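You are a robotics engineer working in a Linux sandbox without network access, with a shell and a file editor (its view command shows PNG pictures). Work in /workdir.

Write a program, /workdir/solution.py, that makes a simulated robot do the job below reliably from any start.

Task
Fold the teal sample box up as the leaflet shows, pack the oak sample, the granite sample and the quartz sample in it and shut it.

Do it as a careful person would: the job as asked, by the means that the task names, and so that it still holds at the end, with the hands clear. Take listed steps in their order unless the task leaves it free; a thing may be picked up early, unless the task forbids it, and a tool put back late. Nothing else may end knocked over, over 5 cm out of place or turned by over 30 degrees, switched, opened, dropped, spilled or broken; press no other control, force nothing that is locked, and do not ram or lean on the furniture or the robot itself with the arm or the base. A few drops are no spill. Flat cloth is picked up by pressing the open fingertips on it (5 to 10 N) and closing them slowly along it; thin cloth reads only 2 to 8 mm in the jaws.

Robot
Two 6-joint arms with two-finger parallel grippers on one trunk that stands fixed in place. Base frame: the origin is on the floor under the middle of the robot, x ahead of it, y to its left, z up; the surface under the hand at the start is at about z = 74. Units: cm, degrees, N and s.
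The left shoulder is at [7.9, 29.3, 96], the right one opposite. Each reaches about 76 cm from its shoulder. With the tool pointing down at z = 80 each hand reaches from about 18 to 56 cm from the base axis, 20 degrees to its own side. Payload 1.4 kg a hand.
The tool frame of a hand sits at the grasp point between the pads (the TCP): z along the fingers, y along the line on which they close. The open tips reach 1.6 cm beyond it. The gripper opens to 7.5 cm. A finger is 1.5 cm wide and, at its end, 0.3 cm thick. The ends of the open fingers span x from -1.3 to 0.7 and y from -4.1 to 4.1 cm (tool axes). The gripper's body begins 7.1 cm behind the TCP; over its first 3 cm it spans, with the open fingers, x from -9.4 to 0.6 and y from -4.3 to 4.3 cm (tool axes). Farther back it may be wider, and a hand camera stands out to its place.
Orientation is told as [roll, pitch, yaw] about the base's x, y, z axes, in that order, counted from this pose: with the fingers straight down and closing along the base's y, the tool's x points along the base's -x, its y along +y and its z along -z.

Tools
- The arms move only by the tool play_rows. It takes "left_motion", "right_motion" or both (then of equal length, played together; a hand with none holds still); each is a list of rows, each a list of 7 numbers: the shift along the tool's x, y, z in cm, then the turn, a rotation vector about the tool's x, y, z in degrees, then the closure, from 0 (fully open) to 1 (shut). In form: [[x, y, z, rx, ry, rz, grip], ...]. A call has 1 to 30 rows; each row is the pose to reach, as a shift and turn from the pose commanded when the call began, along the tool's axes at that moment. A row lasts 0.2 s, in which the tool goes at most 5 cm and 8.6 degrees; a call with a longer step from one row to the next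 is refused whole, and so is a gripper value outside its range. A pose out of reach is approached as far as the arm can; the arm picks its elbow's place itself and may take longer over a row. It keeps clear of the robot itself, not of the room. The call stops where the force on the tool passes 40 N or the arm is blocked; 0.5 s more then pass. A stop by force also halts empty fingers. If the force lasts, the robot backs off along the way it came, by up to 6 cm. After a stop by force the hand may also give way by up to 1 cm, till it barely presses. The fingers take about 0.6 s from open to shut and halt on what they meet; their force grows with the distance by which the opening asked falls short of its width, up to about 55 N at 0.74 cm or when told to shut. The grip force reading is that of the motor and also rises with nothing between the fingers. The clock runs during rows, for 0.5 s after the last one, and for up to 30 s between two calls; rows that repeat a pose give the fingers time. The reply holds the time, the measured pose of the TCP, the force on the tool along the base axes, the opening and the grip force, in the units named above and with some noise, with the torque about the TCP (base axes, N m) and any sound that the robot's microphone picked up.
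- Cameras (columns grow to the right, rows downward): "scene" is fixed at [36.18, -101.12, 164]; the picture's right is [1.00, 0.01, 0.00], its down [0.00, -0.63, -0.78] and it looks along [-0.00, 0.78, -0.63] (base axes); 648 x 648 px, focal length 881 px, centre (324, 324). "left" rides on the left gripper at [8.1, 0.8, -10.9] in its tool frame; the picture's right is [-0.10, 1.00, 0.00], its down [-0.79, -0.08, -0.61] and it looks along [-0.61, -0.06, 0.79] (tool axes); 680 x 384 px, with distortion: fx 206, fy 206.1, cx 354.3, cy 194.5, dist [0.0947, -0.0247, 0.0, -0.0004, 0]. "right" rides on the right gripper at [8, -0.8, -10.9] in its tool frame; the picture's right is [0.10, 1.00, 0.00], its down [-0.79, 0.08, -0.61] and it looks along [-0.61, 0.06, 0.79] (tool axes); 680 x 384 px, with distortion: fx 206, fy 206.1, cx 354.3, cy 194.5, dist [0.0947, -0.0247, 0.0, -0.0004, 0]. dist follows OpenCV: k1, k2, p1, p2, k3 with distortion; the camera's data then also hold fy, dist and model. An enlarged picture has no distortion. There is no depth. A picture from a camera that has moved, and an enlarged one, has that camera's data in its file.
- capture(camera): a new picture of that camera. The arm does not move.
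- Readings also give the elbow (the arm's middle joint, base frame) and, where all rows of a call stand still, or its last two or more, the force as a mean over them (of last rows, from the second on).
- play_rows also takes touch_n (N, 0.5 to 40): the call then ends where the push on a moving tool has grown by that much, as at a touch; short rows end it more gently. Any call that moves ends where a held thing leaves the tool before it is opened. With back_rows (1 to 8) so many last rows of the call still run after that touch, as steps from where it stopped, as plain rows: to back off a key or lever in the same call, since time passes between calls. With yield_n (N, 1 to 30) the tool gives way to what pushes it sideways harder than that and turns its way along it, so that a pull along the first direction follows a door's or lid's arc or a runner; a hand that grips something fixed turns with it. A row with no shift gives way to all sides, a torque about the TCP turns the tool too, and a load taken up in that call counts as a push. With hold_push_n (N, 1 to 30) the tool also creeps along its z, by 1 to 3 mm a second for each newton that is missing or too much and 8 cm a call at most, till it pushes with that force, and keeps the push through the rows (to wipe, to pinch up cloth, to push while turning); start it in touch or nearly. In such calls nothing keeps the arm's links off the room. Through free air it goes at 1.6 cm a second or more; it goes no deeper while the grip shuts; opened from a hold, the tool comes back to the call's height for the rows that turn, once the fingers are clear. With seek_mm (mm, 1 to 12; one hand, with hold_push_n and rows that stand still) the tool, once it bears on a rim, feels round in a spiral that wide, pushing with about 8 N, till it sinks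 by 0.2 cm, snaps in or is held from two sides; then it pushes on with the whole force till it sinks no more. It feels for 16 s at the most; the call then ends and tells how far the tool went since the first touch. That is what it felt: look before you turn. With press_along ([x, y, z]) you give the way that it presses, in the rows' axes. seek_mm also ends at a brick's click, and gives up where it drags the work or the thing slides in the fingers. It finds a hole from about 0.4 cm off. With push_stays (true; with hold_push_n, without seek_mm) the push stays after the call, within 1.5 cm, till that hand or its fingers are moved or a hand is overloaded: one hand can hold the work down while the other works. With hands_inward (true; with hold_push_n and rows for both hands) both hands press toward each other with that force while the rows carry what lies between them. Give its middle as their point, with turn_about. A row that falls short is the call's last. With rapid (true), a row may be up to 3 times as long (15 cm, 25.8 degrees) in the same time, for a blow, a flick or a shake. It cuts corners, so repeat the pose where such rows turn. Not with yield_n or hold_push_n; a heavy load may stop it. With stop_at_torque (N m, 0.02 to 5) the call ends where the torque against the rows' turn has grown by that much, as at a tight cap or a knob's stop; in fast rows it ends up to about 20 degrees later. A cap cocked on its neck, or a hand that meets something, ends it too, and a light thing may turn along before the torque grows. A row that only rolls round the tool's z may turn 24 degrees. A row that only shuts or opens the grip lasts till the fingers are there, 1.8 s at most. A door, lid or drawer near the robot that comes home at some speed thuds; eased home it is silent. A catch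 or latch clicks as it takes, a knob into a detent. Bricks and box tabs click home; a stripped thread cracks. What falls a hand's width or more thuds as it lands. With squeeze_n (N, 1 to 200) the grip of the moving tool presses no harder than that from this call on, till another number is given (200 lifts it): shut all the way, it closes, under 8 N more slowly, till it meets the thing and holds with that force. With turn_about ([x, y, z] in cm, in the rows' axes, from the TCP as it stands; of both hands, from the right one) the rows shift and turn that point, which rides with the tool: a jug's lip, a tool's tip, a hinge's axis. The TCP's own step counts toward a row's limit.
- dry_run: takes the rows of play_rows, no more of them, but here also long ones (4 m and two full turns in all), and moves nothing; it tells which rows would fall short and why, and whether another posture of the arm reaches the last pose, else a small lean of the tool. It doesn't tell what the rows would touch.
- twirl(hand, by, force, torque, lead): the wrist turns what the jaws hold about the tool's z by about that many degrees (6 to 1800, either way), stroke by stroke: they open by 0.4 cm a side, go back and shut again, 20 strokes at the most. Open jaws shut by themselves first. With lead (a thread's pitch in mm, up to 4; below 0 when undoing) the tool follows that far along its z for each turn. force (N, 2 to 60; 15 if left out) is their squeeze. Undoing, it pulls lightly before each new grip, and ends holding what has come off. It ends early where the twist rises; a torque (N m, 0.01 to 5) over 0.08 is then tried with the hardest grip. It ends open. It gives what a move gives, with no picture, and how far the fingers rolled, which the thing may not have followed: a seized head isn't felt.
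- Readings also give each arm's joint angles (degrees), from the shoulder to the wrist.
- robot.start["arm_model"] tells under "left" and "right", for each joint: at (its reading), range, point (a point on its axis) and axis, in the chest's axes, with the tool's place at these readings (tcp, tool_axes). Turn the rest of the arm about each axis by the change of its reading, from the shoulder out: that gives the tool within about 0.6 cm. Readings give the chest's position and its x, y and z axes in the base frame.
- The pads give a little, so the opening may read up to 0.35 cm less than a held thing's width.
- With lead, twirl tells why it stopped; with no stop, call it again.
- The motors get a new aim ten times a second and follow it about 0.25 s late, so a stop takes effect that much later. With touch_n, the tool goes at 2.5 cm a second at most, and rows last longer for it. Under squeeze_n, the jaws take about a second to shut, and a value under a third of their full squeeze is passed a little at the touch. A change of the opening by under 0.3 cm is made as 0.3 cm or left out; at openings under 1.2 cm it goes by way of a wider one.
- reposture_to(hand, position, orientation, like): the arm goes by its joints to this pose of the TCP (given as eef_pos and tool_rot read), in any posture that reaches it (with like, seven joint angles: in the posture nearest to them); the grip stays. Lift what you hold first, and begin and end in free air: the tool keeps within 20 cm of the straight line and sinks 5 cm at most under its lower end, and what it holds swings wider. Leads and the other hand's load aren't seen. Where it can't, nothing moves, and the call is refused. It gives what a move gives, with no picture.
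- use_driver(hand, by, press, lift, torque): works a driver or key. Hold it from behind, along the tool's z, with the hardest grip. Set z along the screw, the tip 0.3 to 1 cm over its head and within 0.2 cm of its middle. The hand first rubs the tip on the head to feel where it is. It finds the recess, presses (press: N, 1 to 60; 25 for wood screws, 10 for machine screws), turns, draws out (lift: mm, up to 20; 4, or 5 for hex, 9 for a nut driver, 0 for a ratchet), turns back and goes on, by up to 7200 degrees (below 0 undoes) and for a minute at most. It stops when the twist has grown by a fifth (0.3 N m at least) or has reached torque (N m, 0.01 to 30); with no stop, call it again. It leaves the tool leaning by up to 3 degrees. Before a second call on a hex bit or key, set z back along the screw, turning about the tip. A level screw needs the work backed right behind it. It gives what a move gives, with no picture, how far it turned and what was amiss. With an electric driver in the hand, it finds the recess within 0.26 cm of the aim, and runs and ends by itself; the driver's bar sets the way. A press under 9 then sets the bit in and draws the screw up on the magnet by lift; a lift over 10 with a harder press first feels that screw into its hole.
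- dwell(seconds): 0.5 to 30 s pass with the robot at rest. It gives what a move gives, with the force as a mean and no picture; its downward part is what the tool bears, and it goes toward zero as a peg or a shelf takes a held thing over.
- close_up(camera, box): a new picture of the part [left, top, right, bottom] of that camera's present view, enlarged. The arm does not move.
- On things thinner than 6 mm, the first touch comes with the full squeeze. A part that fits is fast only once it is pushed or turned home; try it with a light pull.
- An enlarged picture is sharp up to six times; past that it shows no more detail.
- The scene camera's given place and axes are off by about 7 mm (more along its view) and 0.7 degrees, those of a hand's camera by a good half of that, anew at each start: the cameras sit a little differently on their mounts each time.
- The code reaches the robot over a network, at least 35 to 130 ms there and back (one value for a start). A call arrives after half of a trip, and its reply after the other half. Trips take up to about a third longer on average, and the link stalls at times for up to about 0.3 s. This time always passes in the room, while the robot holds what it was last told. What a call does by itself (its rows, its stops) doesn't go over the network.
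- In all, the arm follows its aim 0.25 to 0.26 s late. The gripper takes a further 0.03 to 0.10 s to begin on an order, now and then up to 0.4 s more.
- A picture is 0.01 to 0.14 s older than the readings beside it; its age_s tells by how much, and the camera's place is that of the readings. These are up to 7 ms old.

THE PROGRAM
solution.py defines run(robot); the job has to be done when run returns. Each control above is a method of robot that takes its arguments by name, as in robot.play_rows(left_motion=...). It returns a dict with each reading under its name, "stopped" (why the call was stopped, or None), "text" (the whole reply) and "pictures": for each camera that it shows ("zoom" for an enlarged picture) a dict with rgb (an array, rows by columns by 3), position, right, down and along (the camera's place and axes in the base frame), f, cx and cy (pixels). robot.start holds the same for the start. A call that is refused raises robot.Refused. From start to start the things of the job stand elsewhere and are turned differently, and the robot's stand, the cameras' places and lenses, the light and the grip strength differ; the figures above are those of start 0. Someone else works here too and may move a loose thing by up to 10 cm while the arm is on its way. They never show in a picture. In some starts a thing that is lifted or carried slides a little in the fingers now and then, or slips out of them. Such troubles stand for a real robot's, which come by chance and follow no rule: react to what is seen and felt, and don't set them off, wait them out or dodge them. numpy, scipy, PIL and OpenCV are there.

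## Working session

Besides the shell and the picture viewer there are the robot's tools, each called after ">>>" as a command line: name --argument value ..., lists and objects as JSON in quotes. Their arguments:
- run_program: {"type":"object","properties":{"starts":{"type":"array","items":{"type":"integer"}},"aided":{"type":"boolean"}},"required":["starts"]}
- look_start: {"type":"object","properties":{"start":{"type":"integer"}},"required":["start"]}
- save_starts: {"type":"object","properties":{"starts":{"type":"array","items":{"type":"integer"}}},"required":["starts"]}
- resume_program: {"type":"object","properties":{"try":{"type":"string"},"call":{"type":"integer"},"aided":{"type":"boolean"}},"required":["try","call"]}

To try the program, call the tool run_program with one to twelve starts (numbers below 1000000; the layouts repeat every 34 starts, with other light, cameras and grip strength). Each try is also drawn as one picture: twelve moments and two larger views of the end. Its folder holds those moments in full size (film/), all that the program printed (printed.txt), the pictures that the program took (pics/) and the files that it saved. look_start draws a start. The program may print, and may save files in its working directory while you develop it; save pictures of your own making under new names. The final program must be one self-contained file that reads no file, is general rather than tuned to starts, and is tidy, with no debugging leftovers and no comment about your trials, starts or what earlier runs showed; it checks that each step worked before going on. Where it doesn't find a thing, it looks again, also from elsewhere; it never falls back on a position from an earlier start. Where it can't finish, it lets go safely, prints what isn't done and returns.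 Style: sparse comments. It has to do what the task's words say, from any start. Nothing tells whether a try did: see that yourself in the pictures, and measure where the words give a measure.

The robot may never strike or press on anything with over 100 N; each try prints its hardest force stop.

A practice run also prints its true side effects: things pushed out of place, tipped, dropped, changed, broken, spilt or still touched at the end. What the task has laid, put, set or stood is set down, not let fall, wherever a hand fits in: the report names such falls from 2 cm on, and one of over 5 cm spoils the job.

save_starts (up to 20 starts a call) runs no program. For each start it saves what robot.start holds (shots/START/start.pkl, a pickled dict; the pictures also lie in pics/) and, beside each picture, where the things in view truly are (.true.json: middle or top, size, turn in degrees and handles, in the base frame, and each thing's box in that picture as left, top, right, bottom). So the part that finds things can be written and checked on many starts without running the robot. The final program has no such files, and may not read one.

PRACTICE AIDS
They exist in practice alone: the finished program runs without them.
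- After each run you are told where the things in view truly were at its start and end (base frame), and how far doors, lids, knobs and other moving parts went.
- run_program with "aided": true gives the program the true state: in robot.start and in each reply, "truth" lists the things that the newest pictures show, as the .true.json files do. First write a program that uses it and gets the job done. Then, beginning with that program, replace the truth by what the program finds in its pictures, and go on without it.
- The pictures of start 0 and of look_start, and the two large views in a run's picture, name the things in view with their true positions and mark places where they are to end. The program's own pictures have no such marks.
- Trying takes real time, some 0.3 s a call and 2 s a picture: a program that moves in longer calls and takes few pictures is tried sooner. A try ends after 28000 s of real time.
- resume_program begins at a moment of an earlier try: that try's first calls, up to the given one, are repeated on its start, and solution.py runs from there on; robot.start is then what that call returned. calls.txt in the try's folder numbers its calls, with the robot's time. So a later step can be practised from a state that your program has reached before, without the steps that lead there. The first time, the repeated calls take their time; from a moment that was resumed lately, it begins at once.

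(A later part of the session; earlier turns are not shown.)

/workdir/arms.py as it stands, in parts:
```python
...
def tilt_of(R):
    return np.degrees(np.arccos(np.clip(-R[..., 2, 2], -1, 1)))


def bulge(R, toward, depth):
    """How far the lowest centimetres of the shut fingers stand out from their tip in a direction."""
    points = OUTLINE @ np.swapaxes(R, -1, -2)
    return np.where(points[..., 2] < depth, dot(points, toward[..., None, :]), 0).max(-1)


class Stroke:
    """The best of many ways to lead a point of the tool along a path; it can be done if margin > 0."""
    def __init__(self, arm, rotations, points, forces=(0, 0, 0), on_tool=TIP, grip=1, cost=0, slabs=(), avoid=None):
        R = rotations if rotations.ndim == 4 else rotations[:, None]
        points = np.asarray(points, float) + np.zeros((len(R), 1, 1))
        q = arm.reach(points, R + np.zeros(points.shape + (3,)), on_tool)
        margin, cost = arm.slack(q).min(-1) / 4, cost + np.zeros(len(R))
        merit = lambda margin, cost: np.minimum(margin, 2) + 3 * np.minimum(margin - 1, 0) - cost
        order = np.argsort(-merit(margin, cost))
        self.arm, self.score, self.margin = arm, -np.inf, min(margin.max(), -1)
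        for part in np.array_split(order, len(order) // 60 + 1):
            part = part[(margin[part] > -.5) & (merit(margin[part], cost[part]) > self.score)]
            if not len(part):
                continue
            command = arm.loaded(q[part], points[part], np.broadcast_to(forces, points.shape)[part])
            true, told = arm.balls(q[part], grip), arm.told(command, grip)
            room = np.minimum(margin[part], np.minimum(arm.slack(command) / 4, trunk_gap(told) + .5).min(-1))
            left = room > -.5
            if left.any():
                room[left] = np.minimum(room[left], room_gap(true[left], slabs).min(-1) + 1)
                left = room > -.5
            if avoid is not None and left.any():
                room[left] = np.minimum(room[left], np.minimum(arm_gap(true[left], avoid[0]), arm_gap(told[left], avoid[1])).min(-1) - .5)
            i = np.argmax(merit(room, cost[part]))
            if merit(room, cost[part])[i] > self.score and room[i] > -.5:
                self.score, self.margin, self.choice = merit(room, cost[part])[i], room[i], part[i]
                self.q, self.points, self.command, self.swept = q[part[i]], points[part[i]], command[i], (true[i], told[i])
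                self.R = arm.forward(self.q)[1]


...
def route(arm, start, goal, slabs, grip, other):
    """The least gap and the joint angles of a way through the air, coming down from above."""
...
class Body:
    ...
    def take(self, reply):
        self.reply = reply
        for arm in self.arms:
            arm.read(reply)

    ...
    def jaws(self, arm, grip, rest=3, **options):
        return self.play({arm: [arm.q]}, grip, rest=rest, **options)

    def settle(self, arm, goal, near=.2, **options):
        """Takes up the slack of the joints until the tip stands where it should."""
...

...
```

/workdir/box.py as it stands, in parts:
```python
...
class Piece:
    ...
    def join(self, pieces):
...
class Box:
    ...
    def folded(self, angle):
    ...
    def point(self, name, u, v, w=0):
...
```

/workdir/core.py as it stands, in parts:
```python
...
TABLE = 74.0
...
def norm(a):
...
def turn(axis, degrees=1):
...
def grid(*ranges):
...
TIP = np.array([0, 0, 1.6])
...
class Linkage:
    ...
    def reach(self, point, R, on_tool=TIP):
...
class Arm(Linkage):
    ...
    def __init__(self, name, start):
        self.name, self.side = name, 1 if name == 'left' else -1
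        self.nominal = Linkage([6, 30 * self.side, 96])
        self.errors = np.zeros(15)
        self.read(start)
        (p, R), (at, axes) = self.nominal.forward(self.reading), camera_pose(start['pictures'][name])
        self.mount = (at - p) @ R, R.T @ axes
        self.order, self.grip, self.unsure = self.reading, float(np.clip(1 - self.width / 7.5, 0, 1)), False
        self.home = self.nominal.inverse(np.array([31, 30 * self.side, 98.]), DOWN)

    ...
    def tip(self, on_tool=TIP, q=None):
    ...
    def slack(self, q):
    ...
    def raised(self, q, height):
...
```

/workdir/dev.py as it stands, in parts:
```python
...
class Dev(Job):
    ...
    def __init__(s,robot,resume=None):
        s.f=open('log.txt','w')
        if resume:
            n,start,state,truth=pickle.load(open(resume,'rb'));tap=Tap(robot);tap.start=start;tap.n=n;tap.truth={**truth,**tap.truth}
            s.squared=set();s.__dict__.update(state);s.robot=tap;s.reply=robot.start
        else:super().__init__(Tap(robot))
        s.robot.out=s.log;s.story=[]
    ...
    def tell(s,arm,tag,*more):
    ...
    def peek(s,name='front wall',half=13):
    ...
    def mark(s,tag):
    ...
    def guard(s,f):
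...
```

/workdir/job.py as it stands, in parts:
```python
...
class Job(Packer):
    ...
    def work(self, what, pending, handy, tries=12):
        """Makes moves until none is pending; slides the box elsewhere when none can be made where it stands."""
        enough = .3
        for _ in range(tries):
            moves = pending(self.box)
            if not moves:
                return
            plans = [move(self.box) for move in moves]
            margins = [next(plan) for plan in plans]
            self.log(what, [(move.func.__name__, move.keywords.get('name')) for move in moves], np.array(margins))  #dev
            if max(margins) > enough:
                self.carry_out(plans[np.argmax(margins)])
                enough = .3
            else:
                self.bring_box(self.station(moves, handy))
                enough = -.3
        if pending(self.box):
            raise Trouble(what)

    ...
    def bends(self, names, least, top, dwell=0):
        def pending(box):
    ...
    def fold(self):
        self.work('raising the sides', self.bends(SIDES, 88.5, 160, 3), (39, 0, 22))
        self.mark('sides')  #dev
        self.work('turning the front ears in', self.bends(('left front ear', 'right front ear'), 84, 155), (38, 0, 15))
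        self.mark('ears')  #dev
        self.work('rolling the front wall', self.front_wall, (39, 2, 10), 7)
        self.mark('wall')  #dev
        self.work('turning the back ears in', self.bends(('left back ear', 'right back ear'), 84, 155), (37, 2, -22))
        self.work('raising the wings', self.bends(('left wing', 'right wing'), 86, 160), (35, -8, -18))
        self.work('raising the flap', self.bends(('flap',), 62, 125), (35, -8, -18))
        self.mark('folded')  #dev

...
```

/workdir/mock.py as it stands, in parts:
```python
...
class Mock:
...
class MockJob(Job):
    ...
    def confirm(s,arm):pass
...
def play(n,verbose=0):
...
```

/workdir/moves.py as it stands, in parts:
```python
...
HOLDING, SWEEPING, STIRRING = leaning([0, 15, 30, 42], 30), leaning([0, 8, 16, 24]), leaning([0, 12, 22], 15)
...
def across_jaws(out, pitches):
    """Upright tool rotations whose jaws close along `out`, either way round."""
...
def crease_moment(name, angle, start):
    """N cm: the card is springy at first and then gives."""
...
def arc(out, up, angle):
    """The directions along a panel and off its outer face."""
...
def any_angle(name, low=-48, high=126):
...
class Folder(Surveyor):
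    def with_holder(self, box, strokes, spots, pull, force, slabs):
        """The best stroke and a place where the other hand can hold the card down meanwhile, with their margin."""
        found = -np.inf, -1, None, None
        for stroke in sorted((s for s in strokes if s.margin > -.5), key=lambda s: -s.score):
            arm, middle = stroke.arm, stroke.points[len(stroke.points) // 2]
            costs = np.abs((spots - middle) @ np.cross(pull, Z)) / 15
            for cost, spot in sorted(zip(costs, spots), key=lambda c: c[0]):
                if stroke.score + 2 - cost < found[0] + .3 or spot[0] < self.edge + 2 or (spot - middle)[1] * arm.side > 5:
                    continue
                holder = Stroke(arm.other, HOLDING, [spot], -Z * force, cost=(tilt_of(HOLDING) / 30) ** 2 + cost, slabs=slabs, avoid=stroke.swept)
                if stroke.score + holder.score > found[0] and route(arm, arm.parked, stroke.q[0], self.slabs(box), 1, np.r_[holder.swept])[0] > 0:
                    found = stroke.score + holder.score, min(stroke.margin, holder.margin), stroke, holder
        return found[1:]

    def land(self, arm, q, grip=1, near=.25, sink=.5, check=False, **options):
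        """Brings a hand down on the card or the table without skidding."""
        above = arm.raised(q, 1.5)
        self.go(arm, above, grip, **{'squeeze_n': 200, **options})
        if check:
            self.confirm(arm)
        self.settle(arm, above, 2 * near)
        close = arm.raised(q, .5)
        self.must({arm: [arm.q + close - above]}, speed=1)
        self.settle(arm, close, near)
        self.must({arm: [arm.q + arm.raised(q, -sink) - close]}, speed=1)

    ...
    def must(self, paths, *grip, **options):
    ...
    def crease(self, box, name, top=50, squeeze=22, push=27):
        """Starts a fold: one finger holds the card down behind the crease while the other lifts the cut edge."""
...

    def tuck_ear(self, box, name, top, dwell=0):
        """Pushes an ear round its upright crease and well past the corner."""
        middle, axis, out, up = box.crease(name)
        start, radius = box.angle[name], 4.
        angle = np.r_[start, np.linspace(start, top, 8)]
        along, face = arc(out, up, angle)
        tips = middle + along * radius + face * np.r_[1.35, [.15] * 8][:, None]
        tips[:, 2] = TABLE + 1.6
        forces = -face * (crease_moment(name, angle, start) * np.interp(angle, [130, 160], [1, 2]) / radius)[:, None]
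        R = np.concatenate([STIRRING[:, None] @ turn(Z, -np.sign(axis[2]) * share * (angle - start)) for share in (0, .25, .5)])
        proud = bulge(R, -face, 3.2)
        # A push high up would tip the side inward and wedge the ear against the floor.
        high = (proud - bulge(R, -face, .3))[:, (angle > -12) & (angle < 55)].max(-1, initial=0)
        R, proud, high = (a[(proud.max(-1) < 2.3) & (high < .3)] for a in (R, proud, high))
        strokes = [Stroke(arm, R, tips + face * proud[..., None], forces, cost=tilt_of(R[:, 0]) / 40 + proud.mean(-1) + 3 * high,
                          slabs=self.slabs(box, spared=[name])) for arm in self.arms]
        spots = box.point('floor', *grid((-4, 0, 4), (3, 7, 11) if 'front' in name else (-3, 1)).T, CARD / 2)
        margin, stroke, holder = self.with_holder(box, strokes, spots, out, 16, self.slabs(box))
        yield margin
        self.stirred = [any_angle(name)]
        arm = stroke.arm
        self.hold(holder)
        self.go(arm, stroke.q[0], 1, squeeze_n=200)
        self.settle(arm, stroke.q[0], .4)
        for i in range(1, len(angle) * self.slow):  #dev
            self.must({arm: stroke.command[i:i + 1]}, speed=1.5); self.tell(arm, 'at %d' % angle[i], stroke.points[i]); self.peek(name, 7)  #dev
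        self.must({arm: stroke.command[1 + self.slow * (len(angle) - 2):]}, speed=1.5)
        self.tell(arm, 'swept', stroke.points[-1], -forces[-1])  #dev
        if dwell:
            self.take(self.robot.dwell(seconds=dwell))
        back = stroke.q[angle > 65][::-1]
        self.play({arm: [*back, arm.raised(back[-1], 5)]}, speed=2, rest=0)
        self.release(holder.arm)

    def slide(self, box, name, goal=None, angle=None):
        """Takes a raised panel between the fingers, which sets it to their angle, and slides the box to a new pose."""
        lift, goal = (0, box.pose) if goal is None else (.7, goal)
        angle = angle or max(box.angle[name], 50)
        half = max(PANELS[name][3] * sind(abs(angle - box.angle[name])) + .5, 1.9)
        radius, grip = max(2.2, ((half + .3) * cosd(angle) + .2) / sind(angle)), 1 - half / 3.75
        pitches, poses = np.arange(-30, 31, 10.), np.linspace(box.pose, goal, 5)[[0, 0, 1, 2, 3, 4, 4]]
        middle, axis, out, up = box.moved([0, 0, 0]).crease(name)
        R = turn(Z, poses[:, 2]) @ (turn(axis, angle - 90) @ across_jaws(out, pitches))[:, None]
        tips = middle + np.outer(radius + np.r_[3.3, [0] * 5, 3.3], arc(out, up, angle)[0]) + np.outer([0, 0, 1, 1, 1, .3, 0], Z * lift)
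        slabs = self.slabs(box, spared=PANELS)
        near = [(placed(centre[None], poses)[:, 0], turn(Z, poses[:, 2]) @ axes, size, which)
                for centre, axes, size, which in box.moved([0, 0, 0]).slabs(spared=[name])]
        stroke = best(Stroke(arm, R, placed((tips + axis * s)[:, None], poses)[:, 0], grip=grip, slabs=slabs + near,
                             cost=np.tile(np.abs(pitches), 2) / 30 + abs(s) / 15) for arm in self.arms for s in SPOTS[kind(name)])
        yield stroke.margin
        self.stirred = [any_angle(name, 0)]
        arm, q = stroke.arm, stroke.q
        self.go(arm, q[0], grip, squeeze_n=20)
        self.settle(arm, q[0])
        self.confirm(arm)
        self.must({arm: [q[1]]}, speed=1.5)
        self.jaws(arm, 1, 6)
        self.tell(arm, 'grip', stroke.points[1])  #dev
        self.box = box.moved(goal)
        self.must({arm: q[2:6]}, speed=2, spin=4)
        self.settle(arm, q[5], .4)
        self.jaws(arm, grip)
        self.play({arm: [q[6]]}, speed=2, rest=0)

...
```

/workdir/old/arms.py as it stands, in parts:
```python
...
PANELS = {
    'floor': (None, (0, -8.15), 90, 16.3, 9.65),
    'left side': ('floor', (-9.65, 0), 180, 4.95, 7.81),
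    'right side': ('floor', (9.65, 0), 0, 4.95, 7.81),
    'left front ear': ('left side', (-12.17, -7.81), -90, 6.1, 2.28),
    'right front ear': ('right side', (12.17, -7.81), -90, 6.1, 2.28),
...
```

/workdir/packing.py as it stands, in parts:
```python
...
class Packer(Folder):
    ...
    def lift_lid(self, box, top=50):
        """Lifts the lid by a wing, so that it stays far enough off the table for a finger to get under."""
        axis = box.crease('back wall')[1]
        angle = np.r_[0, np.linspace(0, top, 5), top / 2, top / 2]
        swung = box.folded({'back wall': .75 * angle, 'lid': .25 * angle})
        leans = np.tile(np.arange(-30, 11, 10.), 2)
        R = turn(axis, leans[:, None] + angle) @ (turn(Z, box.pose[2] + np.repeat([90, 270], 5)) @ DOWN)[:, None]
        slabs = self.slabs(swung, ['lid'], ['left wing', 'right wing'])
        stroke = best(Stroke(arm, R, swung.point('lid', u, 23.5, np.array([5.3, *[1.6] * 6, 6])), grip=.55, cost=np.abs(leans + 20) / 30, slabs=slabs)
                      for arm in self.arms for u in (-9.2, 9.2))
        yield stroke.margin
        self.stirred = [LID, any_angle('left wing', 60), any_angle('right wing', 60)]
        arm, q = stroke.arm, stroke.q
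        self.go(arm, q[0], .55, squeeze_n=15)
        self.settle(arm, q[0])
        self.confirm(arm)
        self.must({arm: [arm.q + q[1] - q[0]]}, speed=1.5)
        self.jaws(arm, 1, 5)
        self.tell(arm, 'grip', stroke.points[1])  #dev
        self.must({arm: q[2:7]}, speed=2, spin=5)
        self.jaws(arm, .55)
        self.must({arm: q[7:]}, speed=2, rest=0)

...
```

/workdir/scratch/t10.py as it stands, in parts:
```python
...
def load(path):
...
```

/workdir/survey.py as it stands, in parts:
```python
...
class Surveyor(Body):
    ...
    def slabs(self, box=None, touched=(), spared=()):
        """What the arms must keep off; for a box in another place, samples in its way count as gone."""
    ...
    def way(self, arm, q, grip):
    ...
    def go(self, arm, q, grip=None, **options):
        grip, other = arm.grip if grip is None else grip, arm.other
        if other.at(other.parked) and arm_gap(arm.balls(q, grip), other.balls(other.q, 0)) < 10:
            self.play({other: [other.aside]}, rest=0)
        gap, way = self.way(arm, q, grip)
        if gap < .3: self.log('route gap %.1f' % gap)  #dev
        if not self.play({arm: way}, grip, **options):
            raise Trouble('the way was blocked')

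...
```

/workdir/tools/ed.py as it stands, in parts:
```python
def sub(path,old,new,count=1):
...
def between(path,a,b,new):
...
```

```bash
cd /workdir && cat room.py sight.py rig.py mock.py tools/mockall.sh tools/ed.py
```

```text
from sight import *

# ---- Seeing the table and what lies on it

SAMPLES = 'oak', 'granite', 'quartz'
SAMPLE = np.array([5, 2.3, 1])
LEAFLET_LEAN, LEAFLET = 36, np.array([.4, 21, 16.4])
FINGER_HULL = np.array([(x, y, z) for x, z, thick in ((1, 2, .6), (-1, 2, .6), (1, -5.2, 2.8), (-10, -4.5, 2)) for y in (-.3, thick)])


def ramp(value, low, high):
    return np.clip((value - low) / (high - low), 0, 1).astype(np.float32)


def table_colour(views):
    pixels = np.concatenate([view.smooth[::4, ::4].reshape(-1, 3) for view in views]) + 4
    r, g, b = np.log(pixels).T
    return np.median(pixels[(r - b > .12) & (np.abs(g - (r + b) / 2) < .12) & (g > np.percentile(g, 25))], 0)


def materials(view):
    """How much each pixel of a hand's picture looks like each material."""
    if not hasattr(view, 'materials'):
        r, g, b = np.log((view.smooth + 4) / view.arm.table_colour).transpose(2, 0, 1)
        teal = ramp(view.teal, .4, .8)
        plain = ramp(np.abs(g - (r + b) / 2), .25, .15) * (1 - teal)
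        oak, grey, bright = ramp(r - b, .18, .35) * plain, ramp(b - r, .12, .24) * plain, ramp(g, -.3, .1)
        clear = np.ones_like(teal)
        p, R = view.arm.forward(view.reading + view.arm.offset)
        for side in (1, -1):
            outline = view.pixels(p + (FINGER_HULL + Y * view.width / 2) * [1, side, 1] @ R.T)[0]
            cv2.fillConvexPoly(clear, cv2.convexHull(outline.astype(np.int32)), 0)
        view.materials = dict(teal=teal, oak=oak, grey=grey, granite=grey * (1 - bright), quartz=grey * bright,
                              table=plain - oak - grey, clear=clear)
    return view.materials


def evidence(views, material, points, unseen=.3):
    """How much the points look like a material, judged mostly by the steep views."""
    total, weight = .005 * unseen, .005
    for view in views:
        pixels, layers = view.pixels(points)[0], materials(view)
        share = sample(layers['clear'], pixels) * ((view.at[2] - points[..., 2]) / norm(points - view.at)) ** 4
        total, weight = total + share * sample(layers[material], pixels), weight + share
    return total / weight


def placed(points, poses):
    poses = np.asarray(poses, float)
    return points @ np.swapaxes(turn(Z, poses[..., 2]), -1, -2) + (poses * [1, 1, 0])[..., None, :]


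def rectangle(half_length, half_width, height, count=7):
    s, t = np.linspace(-1, 1, count), np.linspace(-.6, .6, count // 2)
    return np.c_[np.r_[grid(s, (-1, 1)), grid((-1, 1), t)] * [half_length, half_width], np.full(2 * len(s) + 2 * len(t), TABLE + height)]


def search(views, pattern, poses, step, turning):
    """The pose in which a pattern of (weight, material, points) fits the views best, and its score."""
    def scores(poses):
        return sum(weight * evidence(views, material, placed(points, poses)).mean(-1) for weight, material, points in pattern)
    found, near = [], grid(*[(-1, -.5, 0, .5, 1)] * 3) * [1, 1, turning]
    for pose in poses[np.argsort(-scores(poses))[:3]]:
        for size in step * .55 ** np.arange(5):
            score = scores(pose + size * near)
            pose = pose + size * near[score >= score.max() - 1e-3].mean(0)
        found.append((score.max(), pose))
    return max(found, key=lambda f: f[0])


def find_sample(views, name, poses, step=2, foot=0):
    top, around = rectangle(4.75, 2.05, foot + 2), rectangle(7, 4.3, foot + 1)
    pattern = [(.6, name, top), (.3, name, rectangle(3, 1, foot + 2, 5)), (.3, 'oak' if name == 'oak' else 'grey', top - 1.8 * Z),
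               (-.5, name, rectangle(5.6, 2.9, foot + 2)), (.4, 'table', around), (.4, 'teal', around)]
    return search(views, pattern, poses, step, 10)


def find_leaflet(views):
    """The middle of its foot and the way it leans."""
    face = lambda up, across: grid(up, across) @ [[sind(LEAFLET_LEAN), 0, cosd(LEAFLET_LEAN)], Y] + TABLE * Z
    foot, ends = np.linspace(-20, 20, 13), (.5, 1.5, 2.5, 4)
    pattern = [(1, 'grey', face([.7], foot)), (-1, 'grey', face([0], foot) - 1.2 * X), (.5, 'grey', face(ends, (-20.3, 20.3))),
               (-.5, 'grey', face(ends, (-22, 22))), (-1, 'table', face((3, 7, 11), foot[1::2]))]
    return search(views, pattern, grid(np.arange(40, 90, 1.5), np.arange(-40, 41, 4), np.arange(-32, 33, 4)), 3, 2)


def find_table_edge(views):
    x = np.arange(16, 46, .5)
    points = grid(x, np.arange(-44, 45, 2), [TABLE]).reshape(len(x), -1, 3)
    votes = (evidence(views, 'table', points, 0) - evidence(views, 'grey', points, 0)).mean(1)
    return x[np.argmin(np.cumsum(votes) - votes)] - .25


def find_places(views):
    """Poses in which a sample would lie well on the table."""
    places = grid(np.arange(24, 62, 3), np.arange(-63, 64, 3), (0, 90))
    around = placed(rectangle(7, 4.5, 0), places)
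    return places[(evidence(views, 'table', around, 0) + evidence(views, 'teal', around, 0)).mean(-1) > .85]


def spread_over(box, spots=grid(np.arange(-13, 14, 3.25), np.arange(-17, 32, 3), [0]), rims=True):
    inner = [box.point(p.name, *spots[(spots @ p.normals.T < p.offsets).all(1)].T) for p in BLANK if p.teal]
    return np.concatenate(inner + [box.point(p.name, *p.rim[::4].T) for p in BLANK if rims])


def find_box(views, box, poses):
    return box.moved(search(views, [(1, 'teal', spread_over(box.moved([0, 0, 0]), rims=False))], poses, 3, 4)[1])
from box import *

# ---- Seeing the box

APEX = np.array([[.45, -3.98, 1.6], [.45, 3.98, 1.6]])
ARM_SPREAD = np.array([.7, .6, .6, 3, 3, 2, 1.2, 1.2, 1, .35, .35, .35, .45, .45, .45])


class View:
    """A picture without distortion and the true pose of its camera."""

    def __init__(self, picture, arm=None):
        self.rgb, self.f, self.centre = picture['rgb'], picture['f'], np.array([picture['cx'], picture['cy']]) - .5
        self.arm, self.given, self.slip, self.width = arm, camera_pose(picture), np.zeros(6), arm and arm.width
        self.spread = np.repeat([.08, .2] if arm else [1, .8], 3)
        if arm:
            R = self.given[1] @ arm.mount[1].T
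            self.reading = arm.nominal.inverse(self.given[0] - R @ arm.mount[0], R)
        self.place()
        self.smooth = cv2.GaussianBlur(self.rgb.astype(np.float32), (0, 0), .7)
        self.light = self.smooth.sum(-1)
        tint = self.smooth @ np.float32([-2, 1, 1]) / (self.light + 12)
        usual = np.median(self.light[tint > .3]) if (tint > .3).mean() > .01 else np.median(self.light) / 2
        self.teal = np.clip(tint / .4, -.3, 1)
        scale = self.f / (18 if arm else self.at[2] - TABLE + 30)
        dark = cv2.morphologyEx(((self.light < .6 * usual) & (tint < .18)).astype(np.uint8), cv2.MORPH_OPEN, disc(.6 * scale))
        self.hidden = cv2.dilate(dark, disc(.3 * scale + 3)).astype(np.float32)

    def place(self):
        """Sets the camera's pose; returns how it moves with the arm's errors."""
        (self.at, self.R), moves = self.given, None
        if self.arm:
            p, R, points, axes = self.arm.chain(self.reading + self.arm.offset)
            at, turned = self.arm.lens()
            self.at, self.R, none = p + R @ at, R @ turned, np.zeros((3, 3))
            moves = np.block([[np.radians(np.cross(axes, self.at - points)).T, np.eye(3), R, none], [axes.T, none, none, R]])
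        self.at, self.R = self.at + self.slip[:3], turn(self.slip[3:]) @ self.R
        return moves

    def pixels(self, points):
        d = (points - self.at) @ self.R
        depth = np.maximum(d[..., 2], 1e-3)
        return self.centre + self.f * d[..., :2] / depth[..., None], depth

    def rays(self, pixels):
        return np.concatenate([(pixels - self.centre) / self.f, np.ones(pixels.shape[:-1] + (1,))], -1) @ self.R.T


def disc(size):
    return cv2.getStructuringElement(cv2.MORPH_ELLIPSE, (int(size) | 1,) * 2)


def sample(layer, pixels, outside=0):
    return cv2.remap(layer, pixels.astype(np.float32), None, cv2.INTER_LINEAR, borderValue=outside)


def cast(box, origin, rays):
    """Depth and tealness of the box along rays."""
    shape, rays = rays.shape[:-1], rays.reshape(-1, 3).astype(np.float32)
    depth, teal = np.full(len(rays), 1e3), np.zeros(len(rays))
    for p in BLANK:
        R, t = box.frame(p.name)
        normals = (p.normals @ R.T).astype(np.float32)
        speed = normals @ rays.T + 1e-12
        when = (p.offsets - normals @ (origin - t)).astype(np.float32)[:, None] / speed
        enter = np.where(speed < 0, when, 0)
        first = enter.max(0)
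        hit = np.flatnonzero((first > 0) & (first < np.where(speed > 0, when, 1e3).min(0)) & (first < depth))
        depth[hit], teal[hit] = first[hit], p.colours[enter[:, hit].argmax(0)]
    return depth.reshape(shape), teal.reshape(shape)


def edges(box, view, span, pieces=BLANK):
    """The cut edges in view: points, their panels, normals, how far off the picture shows them, and how surely."""
    frames = [(p, *box.frame(p.name)) for p in pieces]
    points = np.concatenate([t + p.rim @ R.T for p, R, t in frames])
    along = np.concatenate([p.along @ R.T for p, R, t in frames])
    names = np.concatenate([[p.name] * len(p.rim) for p in pieces])
    pixels, depth = view.pixels(points)
    seen = (depth > 3) & (sample(view.hidden, pixels[None], 1)[0] == 0)
    seen &= cast(box, view.at, view.rays(pixels))[0] > depth - .15
    points, along, names, depth = points[seen], along[seen], names[seen], depth[seen]
    if not len(points):
        return points, names, points, depth, depth, depth
    across = np.cross(along, points - view.at)
    across /= norm(across)[:, None]
    step = np.maximum(span / 8, .5 * depth / view.f)
    pixels = view.pixels(points[:, None] + across[:, None] * (np.arange(-14, 15) * step[:, None])[..., None])[0]
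    windows = lambda a: np.lib.stride_tricks.sliding_window_view(a, 13, 1)
    model = gaussian_filter1d(cast(box, view.at, view.rays(pixels[:, 5:-5]))[1], 1.2)[:, 3:-3]
    real = windows(gaussian_filter1d(sample(view.teal, pixels), .8))
    hidden, marked = windows(sample(view.hidden, pixels, 1)).max(-1) > .5, np.ptp(model, axis=1) > .35
    model, real = model - model.mean(-1, keepdims=True), real - real.mean(-1, keepdims=True)
    match = dot(real, model[:, None]) / np.sqrt((dot(real, real) + .03) * (dot(model, model) + .01)[:, None])
    rows, best = np.arange(len(points)), np.argmax(match - hidden - .1 * np.linspace(-1, 1, 17) ** 2, 1).clip(1, 15)
    a, b, c = (match[rows, best + i] for i in (-1, 0, 1))
    offset = (best - 8 + np.clip((c - a) / np.maximum(2 * (2 * b - a - c), 1e-3), -1, 1)) * step
    due = marked * ~hidden[:, 8] / (1 + (depth / view.f / .12) ** 2)
    return points, names, across, offset, due * np.clip((b - .55) * 4, 0, 1) * ~hidden[rows, best], due


def fit(box, views, spans, loose, shift=2., fingertips=None):
    """Fits the box to the views, and with fingertips the arms' errors too. Returns it and each panel's share of edges found."""
    arms = list(fingertips or ())
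    spread = np.r_[shift, shift, 3 * shift, [loose.get(name, 1e-3) for name in HINGES], np.tile(ARM_SPREAD, len(arms)),
                   np.concatenate([view.spread for view in views])]
    first = 3 + len(HINGES)
    slips = first + 15 * len(arms)
    start = np.r_[box.pose, list(box.angle.values()), np.zeros(len(spread) - first)]
    x = np.concatenate([start[:first], *(arm.errors for arm in arms), *(view.slip for view in views)])
    for span in spans:
        J, offsets, weights, dues, owners = [], [], [], [], []
        for i, view in enumerate(views):
            moves = view.place()
            points, names, across, offset, weight, due = edges(box, view, span)
            about = lambda at: np.radians(np.cross(points - at, across))
            rows = np.zeros((len(points), len(x)))
            rows[:, :3] = np.c_[across[:, :2], about(box.frame('floor')[1])[:, 2]]
            for k, name in enumerate(HINGES):
                middle, axis = box.crease(name)[:2]
                rows[:, 3 + k] = about(middle) @ axis * np.isin(names, [n for n in HINGES if name in lineage(n)])
            camera = rows[:, slips + 6 * i:slips + 6 * i + 6] = -np.c_[across, about(view.at)]
            if view.arm in arms:
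                rows[:, first + 15 * arms.index(view.arm):][:, :15] = camera @ moves
            for collection, part in zip((J, offsets, weights, dues, owners), (rows, offset, weight, due, names)):
                collection.append(part)
        J, offsets, weights, dues, owners = map(np.concatenate, (J, offsets, weights, dues, owners))
        H, g = np.diag(spread ** -2.), (start - x) / spread ** 2
        for k, arm in enumerate(arms):
            at, axes = arm.lens()
            for apex, ray in zip(APEX, fingertips[arm]):
                across = np.cross(np.eye(3), axes @ ray) / .03
                rows = np.zeros((3, len(x)))
                rows[:, first + 15 * k + 9:][:, :6] = np.c_[across, np.radians(np.cross(apex - at, across))]
                H, g = H + rows.T @ rows, g + rows.T @ across @ (apex - at)
        step = 0 * x
        for width in (1, .5, .25, .2, .2):
            w = weights / (1 + ((offsets - J @ step) / (width * span)) ** 2) / (span / 2) ** 2
            step = np.linalg.solve(H + J.T @ (J * w[:, None]), g + J.T @ (w * offsets))
        x = x + step
        box = Box(x[:3], zip(HINGES, x[3:first]))
        for k, arm in enumerate(arms):
            arm.errors = x[first + 15 * k:][:15]
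        for i, view in enumerate(views):
            view.slip = x[slips + 6 * i:][:6]
            view.place()
    found = weights * (np.abs(offsets - J @ step) < .15)
    shares = {name: (found[owners == name].sum() + .5) / (dues[owners == name].sum() + 1) for name in PANELS}
    return box, {**shares, 'all': found.sum() / (dues.sum() + 10)}


def scan(box, views, states, span=.7):
    """The box with that set of fold angles, of those given, whose edges show best in the views."""
    moving = [p for p in BLANK if set(lineage(p.name)) & set(states[0])]

    def shown(trial):
        found = [edges(trial, view, span, moving)[3:] for view in views]
        return sum(weight @ np.exp(-(2.5 * offset / span) ** 2) - .25 * due.sum() for offset, weight, due in found)
    return max([box] + [box.folded(state) for state in states], key=shown)


def find_fingertips(views):
    """Rays, in the camera's axes, to the tips of the open fingers, which stay dark in all the views."""
    view = views[0]
    light = np.median([v.light / np.median(v.light) for v in views], 0)
    at, axes = view.arm.mount
    rays = []
    for d in (APEX - at) @ axes:
        size = int(1.5 * view.f / d[2])
        x, y = np.maximum(view.centre + view.f * d[:2] / d[2] - size, 0).astype(int)
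        part = light[y:y + 2 * size, x:x + 2 * size]
        dark = part < (np.median(part[:size // 3]) + np.percentile(part[-4:], 10)) / 2
        labels = cv2.connectedComponents(dark.astype(np.uint8))[1]
        rows, columns = np.nonzero(labels == np.bincount(labels[-1][dark[-1]]).argmax())
        top = rows < rows.min() + .08 * view.f / d[2]
        ray = np.r_[([x + columns[top].mean(), y + rows.min() - .5] - view.centre) / view.f, 1]
        rays.append(ray / norm(ray))
    return rays
"""dev harness: counts calls, keeps truth, checkpoints"""
import pickle,json,time,numpy as np
from arms import *
from kin import to_rpy
np.set_printoptions(precision=1,suppress=True,linewidth=220)
LONG={'left wing':'left lid wing','right wing':'right lid wing','flap':'lid flap'}
class Tap:
    out=print
    def __init__(s,robot,start=None):
        s.mock=type(robot).__name__=='Mock';s.r=robot;s.start=dict(robot.start);s.n=0;s.shots=[];s.truth={};s.Refused=getattr(robot,'Refused',Exception);s.upd(robot.start)
        if start is not None:s.resumed=robot.start;s.start=pickle.load(open(f'/workdir/shots/{start}/start.pkl','rb'))
    def upd(s,r):
        for t in r.get('truth',[]) or []: s.truth[t['name'].replace('teal sample box ','')]=t
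    def __getattr__(s,f):
        def call(**kw):
            s.n+=1;r=getattr(s.r,f)(**kw);s.upd(r)
            if f not in('close_up','capture'):
                x=[l[:170] for l in r['text'].split('\n') if l.strip() and not l.startswith(('clock','left_','right_','chest','left joints','right joints','truth','stops so','hardest press'))]
                if x: s.out('  !!',x,r['stopped'],r['left_wrist_force'],r['right_wrist_force'])
            return r
        return call
    def true_box(s):
        t=s.truth['teal sample box'];return Box([*t['centre'][:2],t['yaw']],{k:s.truth.get(LONG.get(k,k),{}).get('now',0) for k in HINGES})
def overlay(box,v):
    im=v.rgb.copy();im[v.hidden>0]=im[v.hidden>0]//2+np.uint8([60,0,60]);P,N,g,o,w,due=edges(box,v,.3)
    for p,ok,d in zip(v.pixels(P)[0],w*(abs(o)<.15),due):
        if d>.05:cv2.circle(im,(int(round(p[0]*4)),int(round(p[1]*4))),4,(255,255,0) if ok>.3*d else (255,0,0),-1,cv2.LINE_AA,2)
    return im
def sheet(ims,path,cols=3,w=540):
    ims=[cv2.resize(i,None,fx=min(w/i.shape[1],w*.57/i.shape[0]),fy=min(w/i.shape[1],w*.57/i.shape[0]),interpolation=cv2.INTER_AREA) for i in ims];h=int(w*.57)+1
    S=np.zeros((h*-(-len(ims)//cols),w*cols,3),np.uint8)
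    for k,i in enumerate(ims):S[k//cols*h:,k%cols*w:][:i.shape[0],:i.shape[1]]=i
    cv2.imwrite(path,S[...,::-1])
def load_views(run,arms,who=None):
    """{call: View} of a run folder"""
    import glob
    files=sorted(glob.glob(f'{run}/pics/*_zoom.json'),key=lambda f:int(f.split('/')[-1].split('_')[0]));A={a.name:a for a in arms}
    shots=who or pickle.load(open(f'{run}/shots.pkl','rb'))
    class L(dict):
        def __missing__(s,n):
            i=[x[0] for x in shots].index(n);j=json.load(open(files[i-len(shots)]));j['rgb']=cv2.imread(files[i-len(shots)][:-4]+'png')[...,::-1].copy()
            v=s[n]=View(j,A.get(shots[i][1]));v.width=shots[i][2];return v
    V=L();V.shots=shots;return V
"""dev: kinematic mock of the whole job.  python mock.py layouts..."""
from rig import *
from job import *
import sys
class Mock:
    def __init__(s,n):
        s.start=pickle.load(open(f'/workdir/shots/{n}/start.pkl','rb'));s.r=dict(s.start);s.r['text']='';s.r['stopped']=None;s.calls=0;s.arm={h:Arm(h,s.start) for h in('left','right')};s.bad=[]
    def play_rows(s,**kw):
        s.calls+=1
        for h,a in s.arm.items():
            m=kw.get(h+'_motion')
            if m:
                p=np.array(s.r[h+'_eef_pos']);R=Rotation.from_euler('xyz',s.r[h+'_tool_rot'],degrees=True).as_matrix()@DOWN;m=np.array(m)
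                P,Q=p+m[:,:3]@R.T,R@turn(m[:,3:6]);q=a.inverse(P,Q);g=trunk_gap(a.balls(q,m[-1,6])).min()
                if a.slack(q).min()<-5 or g<-.3:s.bad.append('%s slack %.0f trunk %.1f'%(h,a.slack(q).min(),g))
                s.r[h+'_eef_pos']=list(P[-1]);s.r[h+'_tool_rot']=list(to_rpy(Q[-1]));s.r[h+'_gripper_width']=7.5*(1-m[-1,6]) or 6.9
        return dict(s.r)
    def __getattr__(s,n):return lambda **k:dict(s.r)
class MockJob(Job):
    verbose=0;slow=0
    def log(s,*a):
        if s.verbose:print('  %4.0f'%(time.time()-s.t),*a)
        if a[0].startswith(('route','trouble')):s.story.append(a[0]+' '+' '.join(map(str,a[1:])))
    def tell(s,*a):pass
    def peek(s,*a):pass
    def mark(s,*a):pass
    def confirm(s,arm):pass
    def bear(s,*a):pass
    def check_grip(s,a):pass
    def glance(s,a,n,g):return g
    def find_samples(s,n):pass
    def survey(s):s.park();s.stirred=[]
    def carry_out(s,move):
        L=move.gi_frame.f_locals;op=move.__name__;name=L.get('name');top=L.get('top');
        super().carry_out(move);b=s.box
        if op=='crease':b.angle[name]=21
        if op in('sweep','tuck_ear'):
            b.angle[name]=.635*(top-16)+2
            if kind(name)=='side':b.angle.update({e:-35 for e in hanging_on(name)[1:]})
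        if op=='square':b.angle[name]=91
        if op=='tuck_ear' and 'front' in name:b.angle[PANELS[name][0]]=86
        if op=='roll':b.angle.update({'front wall':90,'wall top':75,'inner wall':105})
        if op=='latch':s.latched=True;b.angle.update({'wall top':90,'inner wall':90})
        if op=='lift_lid':b.angle.update({'back wall':8,'lid':5})
        if op=='shut':b.angle.update({'back wall':90,'lid':90})
        s.box=Box(b.pose,b.angle)
        s.story.append({'slide':'(%.0f,%.0f,%.0f)'%tuple(b.pose),'carry':'carry-%s'%name}.get(op,op[:2]+'-'+''.join(w[0] for w in (name or'').split())))
        s.story+=['!'+x for x in s.robot.bad];s.robot.bad.clear()
def play(n,verbose=0):
    W=pickle.load(open('/workdir/scratch/worlds.pkl','rb'))[n];j=MockJob(Mock(n));j.t=time.time();j.verbose=verbose;j.story=[]
    j.box=Box(W['box']);j.leaflet=W['leaflet'];j.edge=W['edge'];j.loose=dict(W['samples'])
    p=grid(np.arange(24,62,3),np.arange(-57,64,3),(0,90));j.places=p[p[:,1]<max(46,W['samples']['oak'][1]+2)]
    j.play({a:[a.parked] for a in j.arms})
    try:j.finish();end='ok'
    except Trouble as t:end='FAILED '+str(t)
    print(n,end,'%.0fs'%(time.time()-j.t),' '.join(j.story),flush=True)
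if __name__=='__main__':
    for n in sys.argv[1:]:
        if n!='v':play(int(n),'v' in sys.argv)
export OMP_NUM_THREADS=1 OPENBLAS_NUM_THREADS=1
cd /workdir; seq 0 33 | xargs -P2 -n1 timeout 200 python mock.py > scratch/mock.txt 2>&1; sort -n scratch/mock.txt
def sub(path,old,new,count=1):
    s=open(path).read();assert old in s,(path,old);open(path,'w').write(s.replace(old,new,count))
def between(path,a,b,new):
    s=open(path).read();i=s.index(a);j=s.index(b,i) if b else len(s);open(path,'w').write(s[:i]+new+s[j:])
```

```bash
cd /workdir
cat > scratch/feas_ear.py <<'E'
import sys;sys.path.insert(0,'/workdir')
from mock import *
W=pickle.load(open('/workdir/scratch/worlds.pkl','rb'))[2];j=MockJob(Mock(2));j.t=time.time();j.story=[]
j.leaflet=np.array([90,0,0.]);j.edge=20;j.loose={}
def pushes(box,name,top=155):
    middle, axis, out, up = box.crease(name)
    start, radius = box.angle[name], 4.
    angle = np.r_[start, np.linspace(start, top, 8)]
    along, face = arc(out, up, angle)
    tips = middle + along * radius + face * np.r_[1.35, [.15] * 8][:, None]
    tips[:, 2] = TABLE + 2.4
    forces = -face * (crease_moment(name, angle, start) * np.interp(angle, [130, 160], [1, 2]) / radius)[:, None]
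    R = np.concatenate([STIRRING[:, None] @ turn(Z, -np.sign(axis[2]) * share * (angle - start)) for share in (0, .25, .5)])
    proud = bulge(R, -face, 2.4)
    R, proud = (a[(proud.max(-1) < 2)] for a in (R, proud))
    return [Stroke(arm, R, tips + face * proud[..., None], forces, cost=tilt_of(R[:, 0]) / 40 + proud.mean(-1),slabs=j.slabs(box, spared=[name])) for arm in j.arms]
def D(box,name):
    side=PANELS[name][0];middle,axis,out,up=box.crease(side);pit=np.arange(-45,46,15.)
    R=across_jaws(out,pit);m=-1
    for s in pushes(box,name):
        if s.margin<0:continue
        for a in(-6,-3,0,3,6):
            h=Stroke(s.arm.other,R,[middle+axis*a+Z*2.8],-Z*14,grip=.7,slabs=j.slabs(box,spared=[side]),avoid=s.swept)
            m=max(m,min(h.margin,s.margin))
    return m
def G(box,name,a,b):
    middle, axis, out, up = box.crease(name)
    angle=np.linspace(a,b,8);along,face=arc(out,up,angle);pit=np.arange(-30,31,10.)
    R=turn(axis,angle)@across_jaws(up,pit)[:,None]
    tips=middle+along*4.3;tips[:,2]=TABLE+3
    strokes=[Stroke(arm,R,tips,slabs=j.slabs(box,[PANELS[name][0]],[name])) for arm in j.arms]
    spots = box.point('floor', *grid((-4, 0, 4), (3, 7, 11) if 'front' in name else (-3, 1)).T, CARD / 2)
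    return j.with_holder(box, strokes, spots, out, 16, j.slabs(box))[0]
ang={'left side':90,'right side':90,**{n:-40 for n in HINGES if 'ear' in n}}
ch=lambda m:'#' if m>1 else '+' if m>.3 else '.'
for name in('left front ear','right front ear'):
  print(name,' D | G(-40..155) | G(20..155) | G(-40..80); yaw -45..90')
  for x in(34,38,42):
    for y in(-8,0,8):
        row=[[],[],[],[]]
        for yaw in range(-45,91,15):
            b=j.box=Box([x,y,yaw],ang)
            for r,m in zip(row,(D(b,name),G(b,name,-40,155),G(b,name,20,155),G(b,name,-40,80))):r.append(ch(m))
        print(x,'%3d'%y,' '.join(''.join(r) for r in row),flush=True)
E
time python scratch/feas_ear.py
```

```text
left front ear  D | G(-40..155) | G(20..155) | G(-40..80); yaw -45..90
34  -8 +++++..... +....####. ..+######. +++..#####
34   0 ++++++..++ +....####+ +.+######+ ++++.#####
34   8 ++++++.+.+ +.....#### ++.####### ++++..####
38  -8 +#+#...... +...+###+. +.######+. ++#.+#####
38   0 .###+...++ +....####. ..#######. ++#+.#####
38   8 ..##..+..+ +.....###. ...######. ++##..####
42  -8 ###..#++#+ +...####+. ++######+. ##+.######
42   0 +#####++.. +....####. +.#######. ###..#####
42   8 +###..+..# ......###. #..######. ###+..####
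right front ear  D | G(-40..155) | G(20..155) | G(-40..80); yaw -45..90
34  -8 .##+.##.++ +###+....# +#######+# ####+..###
34   0 ###+#.##++ .+###....+ .+#####+.+ #####.####
34   8 #######+.. ..+##..... ..+##+.... #####.####
38  -8 ..#+#.##++ +###...... +########. ####....##
38   0 .+##.###++ .+##+..... .+####.... ####+..###
38   8 ######.... ..+#...... ..+#...... ####..####
42  -8 ...+###### .###...... .#####.... ####.....#
42   0 ..#####.+. .+##...... .+###+.... ####....##
42   8 ..###....+ ..#....... ..#....... ###...+###
real	0m40.670s
user	0m39.056s
sys	0m1.513s
```

```bash
cd /workdir && cp moves.py old/moves_065.py && python - <<'E'
import sys;sys.path.insert(0,'tools')
from ed import *
between('moves.py','    def with_holder(','    def land(','''    def with_holder(self, box, strokes, spots, pull, force, slabs, rotations=HOLDING, grip=1):
        """The best stroke and a place where the other hand can hold the card down meanwhile, with their margin."""
        found = -np.inf, -1, None, None
        for stroke in sorted((s for s in strokes if s.margin > -.5), key=lambda s: -s.score):
            arm, middle = stroke.arm, stroke.points[len(stroke.points) // 2]
            costs = np.abs((spots - middle) @ np.cross(pull, Z)) / 15
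            for cost, spot in sorted(zip(costs, spots), key=lambda c: c[0]):
                if stroke.score + 2 - cost < found[0] + .3 or spot[0] < self.edge + 2 or (spot - middle)[1] * arm.side > 5:
                    continue
                holder = Stroke(arm.other, rotations, [spot], -Z * force, TIP, grip, (tilt_of(rotations) / 30) ** 2 + cost, slabs, stroke.swept)
                if stroke.score + holder.score > found[0] and route(arm, arm.parked, stroke.q[0], self.slabs(box), 1, np.r_[holder.swept])[0] > 0:
                    found = stroke.score + holder.score, min(stroke.margin, holder.margin), stroke, holder
        return found[1:]

''')
between('moves.py','    def tuck_ear(','    def slide(','''    def tuck_ear(self, box, name, top, dwell=0):
        """One hand holds the side upright, so that its ear clears the floor; the other pushes the ear well past the corner."""
        side = PANELS[name][0]
        upright = box.folded({side: 89})
        middle, axis, out, up = upright.crease(name)
        start, radius = box.angle[name], 4.
        angle = np.r_[start, np.linspace(start, top, 8)]
        along, face = arc(out, up, angle)
        tips = middle + along * radius + face * np.r_[1.35, [.15] * 8][:, None]
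        tips[:, 2] = TABLE + 2.2
        forces = -face * (crease_moment(name, angle, start) * np.interp(angle, [130, 160], [1, 2]) / radius)[:, None]
        R = np.concatenate([STIRRING[:, None] @ turn(Z, -np.sign(axis[2]) * share * (angle - start)) for share in (0, .25, .5)])
        proud = bulge(R, -face, 2.6)
        R, proud = R[proud.max(-1) < 2], proud[proud.max(-1) < 2]
        strokes = [Stroke(arm, R, tips + face * proud[..., None], forces, cost=tilt_of(R[:, 0]) / 40 + proud.mean(-1),
                          slabs=self.slabs(upright, spared=[name])) for arm in self.arms]
        foot, hinge, outward, _ = box.crease(side)
        margin, stroke, holder = self.with_holder(box, strokes, foot + np.outer([0, 3, 6], -out) + 2.4 * Z, Z, 14, self.slabs(box, spared=[side]),
                                                  turn(hinge, -1) @ across_jaws(outward, np.arange(-45, 46, 7.5)), .5)
        yield margin
        self.stirred = [any_angle(name)]
        arm, helper, held = stroke.arm, holder.arm, holder.q[0]
        self.take_hold(helper, helper.raised(held, 3.6), held, .5)
        self.must({helper: holder.command}, speed=1.5)
        self.tell(helper, 'hold', holder.points[0]); self.peek(name, 7)  #dev
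        self.go(arm, stroke.q[0], 1, squeeze_n=200)
        self.settle(arm, stroke.q[0], .4)
        self.must({arm: stroke.command[1:]}, speed=1.5)
        self.tell(arm, 'swept', stroke.points[-1], -forces[-1]); self.tell(helper, 'hold'); self.peek(name, 7)  #dev
        if dwell:
            self.take(self.robot.dwell(seconds=dwell))
        back = stroke.q[angle > 65][::-1]
        self.play({arm: [*back, arm.raised(back[-1], 5)]}, speed=2, rest=0)
        tipped = turn(hinge, 4)
        self.play({helper: [helper.reach(foot + tipped @ (helper.tip() - foot), tipped @ holder.R[0])]})
        self.jaws(helper, .5)
        self.play({helper: [helper.raised(helper.q, 4)]}, speed=2, rest=0)

    def take_hold(self, arm, above, q, grip, squeeze=25):
        """Comes down over a raised panel and takes it between the fingers."""
        self.go(arm, above, grip, squeeze_n=squeeze)
        self.settle(arm, above)
        self.confirm(arm)
        self.must({arm: [arm.q + q - above]}, speed=1.5)
        self.jaws(arm, 1, 6)
        self.tell(arm, 'grip', arm.tip(q=q))  #dev

''')
sub('moves.py','''        self.go(arm, q[0], grip, squeeze_n=20)
        self.settle(arm, q[0])
        self.confirm(arm)
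        self.must({arm: [q[1]]}, speed=1.5)
        self.jaws(arm, 1, 6)
        self.tell(arm, 'grip', stroke.points[1])  #dev
''','''        self.take_hold(arm, *q[:2], grip)
''')
sub('packing.py','''        self.go(arm, q[0], .55, squeeze_n=15)
        self.settle(arm, q[0])
        self.confirm(arm)
        self.must({arm: [arm.q + q[1] - q[0]]}, speed=1.5)
        self.jaws(arm, 1, 5)
        self.tell(arm, 'grip', stroke.points[1])  #dev
''','''        self.take_hold(arm, *q[:2], .55, 15)
''')
# postures already tried cost extra
sub('core.py',"        self.order, self.grip, self.unsure = self.reading, float(np.clip(1 - self.width / 7.5, 0, 1)), False\n","        self.order, self.grip = self.reading, float(np.clip(1 - self.width / 7.5, 0, 1))\n        self.unsure, self.tried = False, []\n")
sub('arms.py',"        margin, cost = arm.slack(q).min(-1) / 4, cost + np.zeros(len(R))\n","        margin = arm.slack(q).min(-1) / 4\n        cost = cost + np.zeros(len(R)) + sum(.6 * np.exp(-(norm(q[:, 0] - tried) / 15) ** 2) for tried in arm.tried)\n")
sub('survey.py',"        gap, way = self.way(arm, q, grip)\n","        gap, way = self.way(arm, q, grip)\n        arm.tried.append(q)\n")
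sub('job.py','''        enough = .3
        for _ in range(tries):
            moves = pending(self.box)
            if not moves:
                return
''','''        enough, before = .3, None
        for _ in range(tries):
            moves = pending(self.box)
            if not moves:
                return
            if before != (before := [(move.func, move.keywords.get('name')) for move in moves]):
                for arm in self.arms:
                    arm.tried = []
''')
sub('dev.py',"s.robot=tap;s.reply=robot.start","s.robot=tap;s.reply=robot.start\n            for a in s.arms:a.tried=[]")
sub('mock.py',"b.angle[PANELS[name][0]]=86","b.angle[PANELS[name][0]]=91")
sub('job.py',"(38, 0, 15))","(38, 0, 0))")
sub('job.py',"(37, 2, -22))","(38, 0, -5))")
E
python mock.py v 25 2>&1 | cut -c1-260 | tail -40
```

```text
     0 raising the sides [('crease', 'left side'), ('crease', 'right side')] [2.1 2. ]
     0 raising the sides [('sweep', 'left side'), ('crease', 'right side')] [0.6 2. ]
     1 raising the sides [('sweep', 'left side'), ('sweep', 'right side')] [0.6 1.9]
     1 raising the sides [('sweep', 'left side')] [0.6]
     1 turning the front ears in [('tuck_ear', 'left front ear'), ('tuck_ear', 'right front ear')] [0.1 0.6]
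     1 turning the front ears in [('tuck_ear', 'left front ear')] [0.1]
     2 station 1.5 [ 38.   0. 180.] 6
     2 bring [ 38.   0. 180.] left side ['oak']
     2 aside oak [33. 45. 90.]
     2 bring [ 38.   0. 180.] left side []
     2 turning the front ears in [('tuck_ear', 'left front ear')] [1.3]
     2 rolling the front wall [('crease', 'inner wall')] [1.]
     2 rolling the front wall [('roll', None)] [1.2]
     3 rolling the front wall [('latch', None)] [3.7]
     3 turning the back ears in [('tuck_ear', 'left back ear'), ('tuck_ear', 'right back ear')] [0.7 0.7]
     3 turning the back ears in [('tuck_ear', 'left back ear')] [0.7]
     3 raising the wings [('crease', 'left wing'), ('crease', 'right wing')] [2.8 2.8]
     3 raising the wings [('sweep', 'left wing'), ('crease', 'right wing')] [2.1 2.8]
     4 raising the wings [('sweep', 'left wing'), ('sweep', 'right wing')] [2.1 0.8]
     5 raising the wings [('sweep', 'right wing')] [0.8]
     5 raising the flap [('crease', 'flap')] [2.1]
     5 raising the flap [('sweep', 'flap')] [2.3]
     5 packing the samples [('carry', 'oak')] [2.6]
     5 packing the samples [('carry', 'granite')] [0.4]
     5 packing the samples [('carry', 'quartz')] [1.1]
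     5 shutting the lid [('lift_lid', None)] [2.3]
     6 shutting the lid [('shut', None)] [1.9]
25 ok 6s cr-ls cr-rs sw-rs sw-ls tu-rfe carry-oak (38,0,180) tu-lfe cr-iw ro- la- tu-rbe tu-lbe cr-lw cr-rw sw-lw sw-rw cr-f sw-f carry-oak carry-granite carry-quartz li- sh-
```

```bash
cd /workdir && cat > solution.py <<'E'
import sys;sys.path.insert(0,'/workdir')
from dev import *
def run(robot):
    j=Dev(robot,'/workdir/runs/064_start25/sides.pkl')
    def f():
        j.work('turning the front ears in', j.bends(('left front ear', 'right front ear'), 84, 155), (38, 0, 0),5)
        j.mark('ears')
        j.work('rolling the front wall', j.front_wall, (39, 2, 10), 6)
        j.mark('wall')
    j.guard(f)
E
ls runs | tail -5
```

```text
063_start13
063_start25
064_start13
064_start25
065_start25
```

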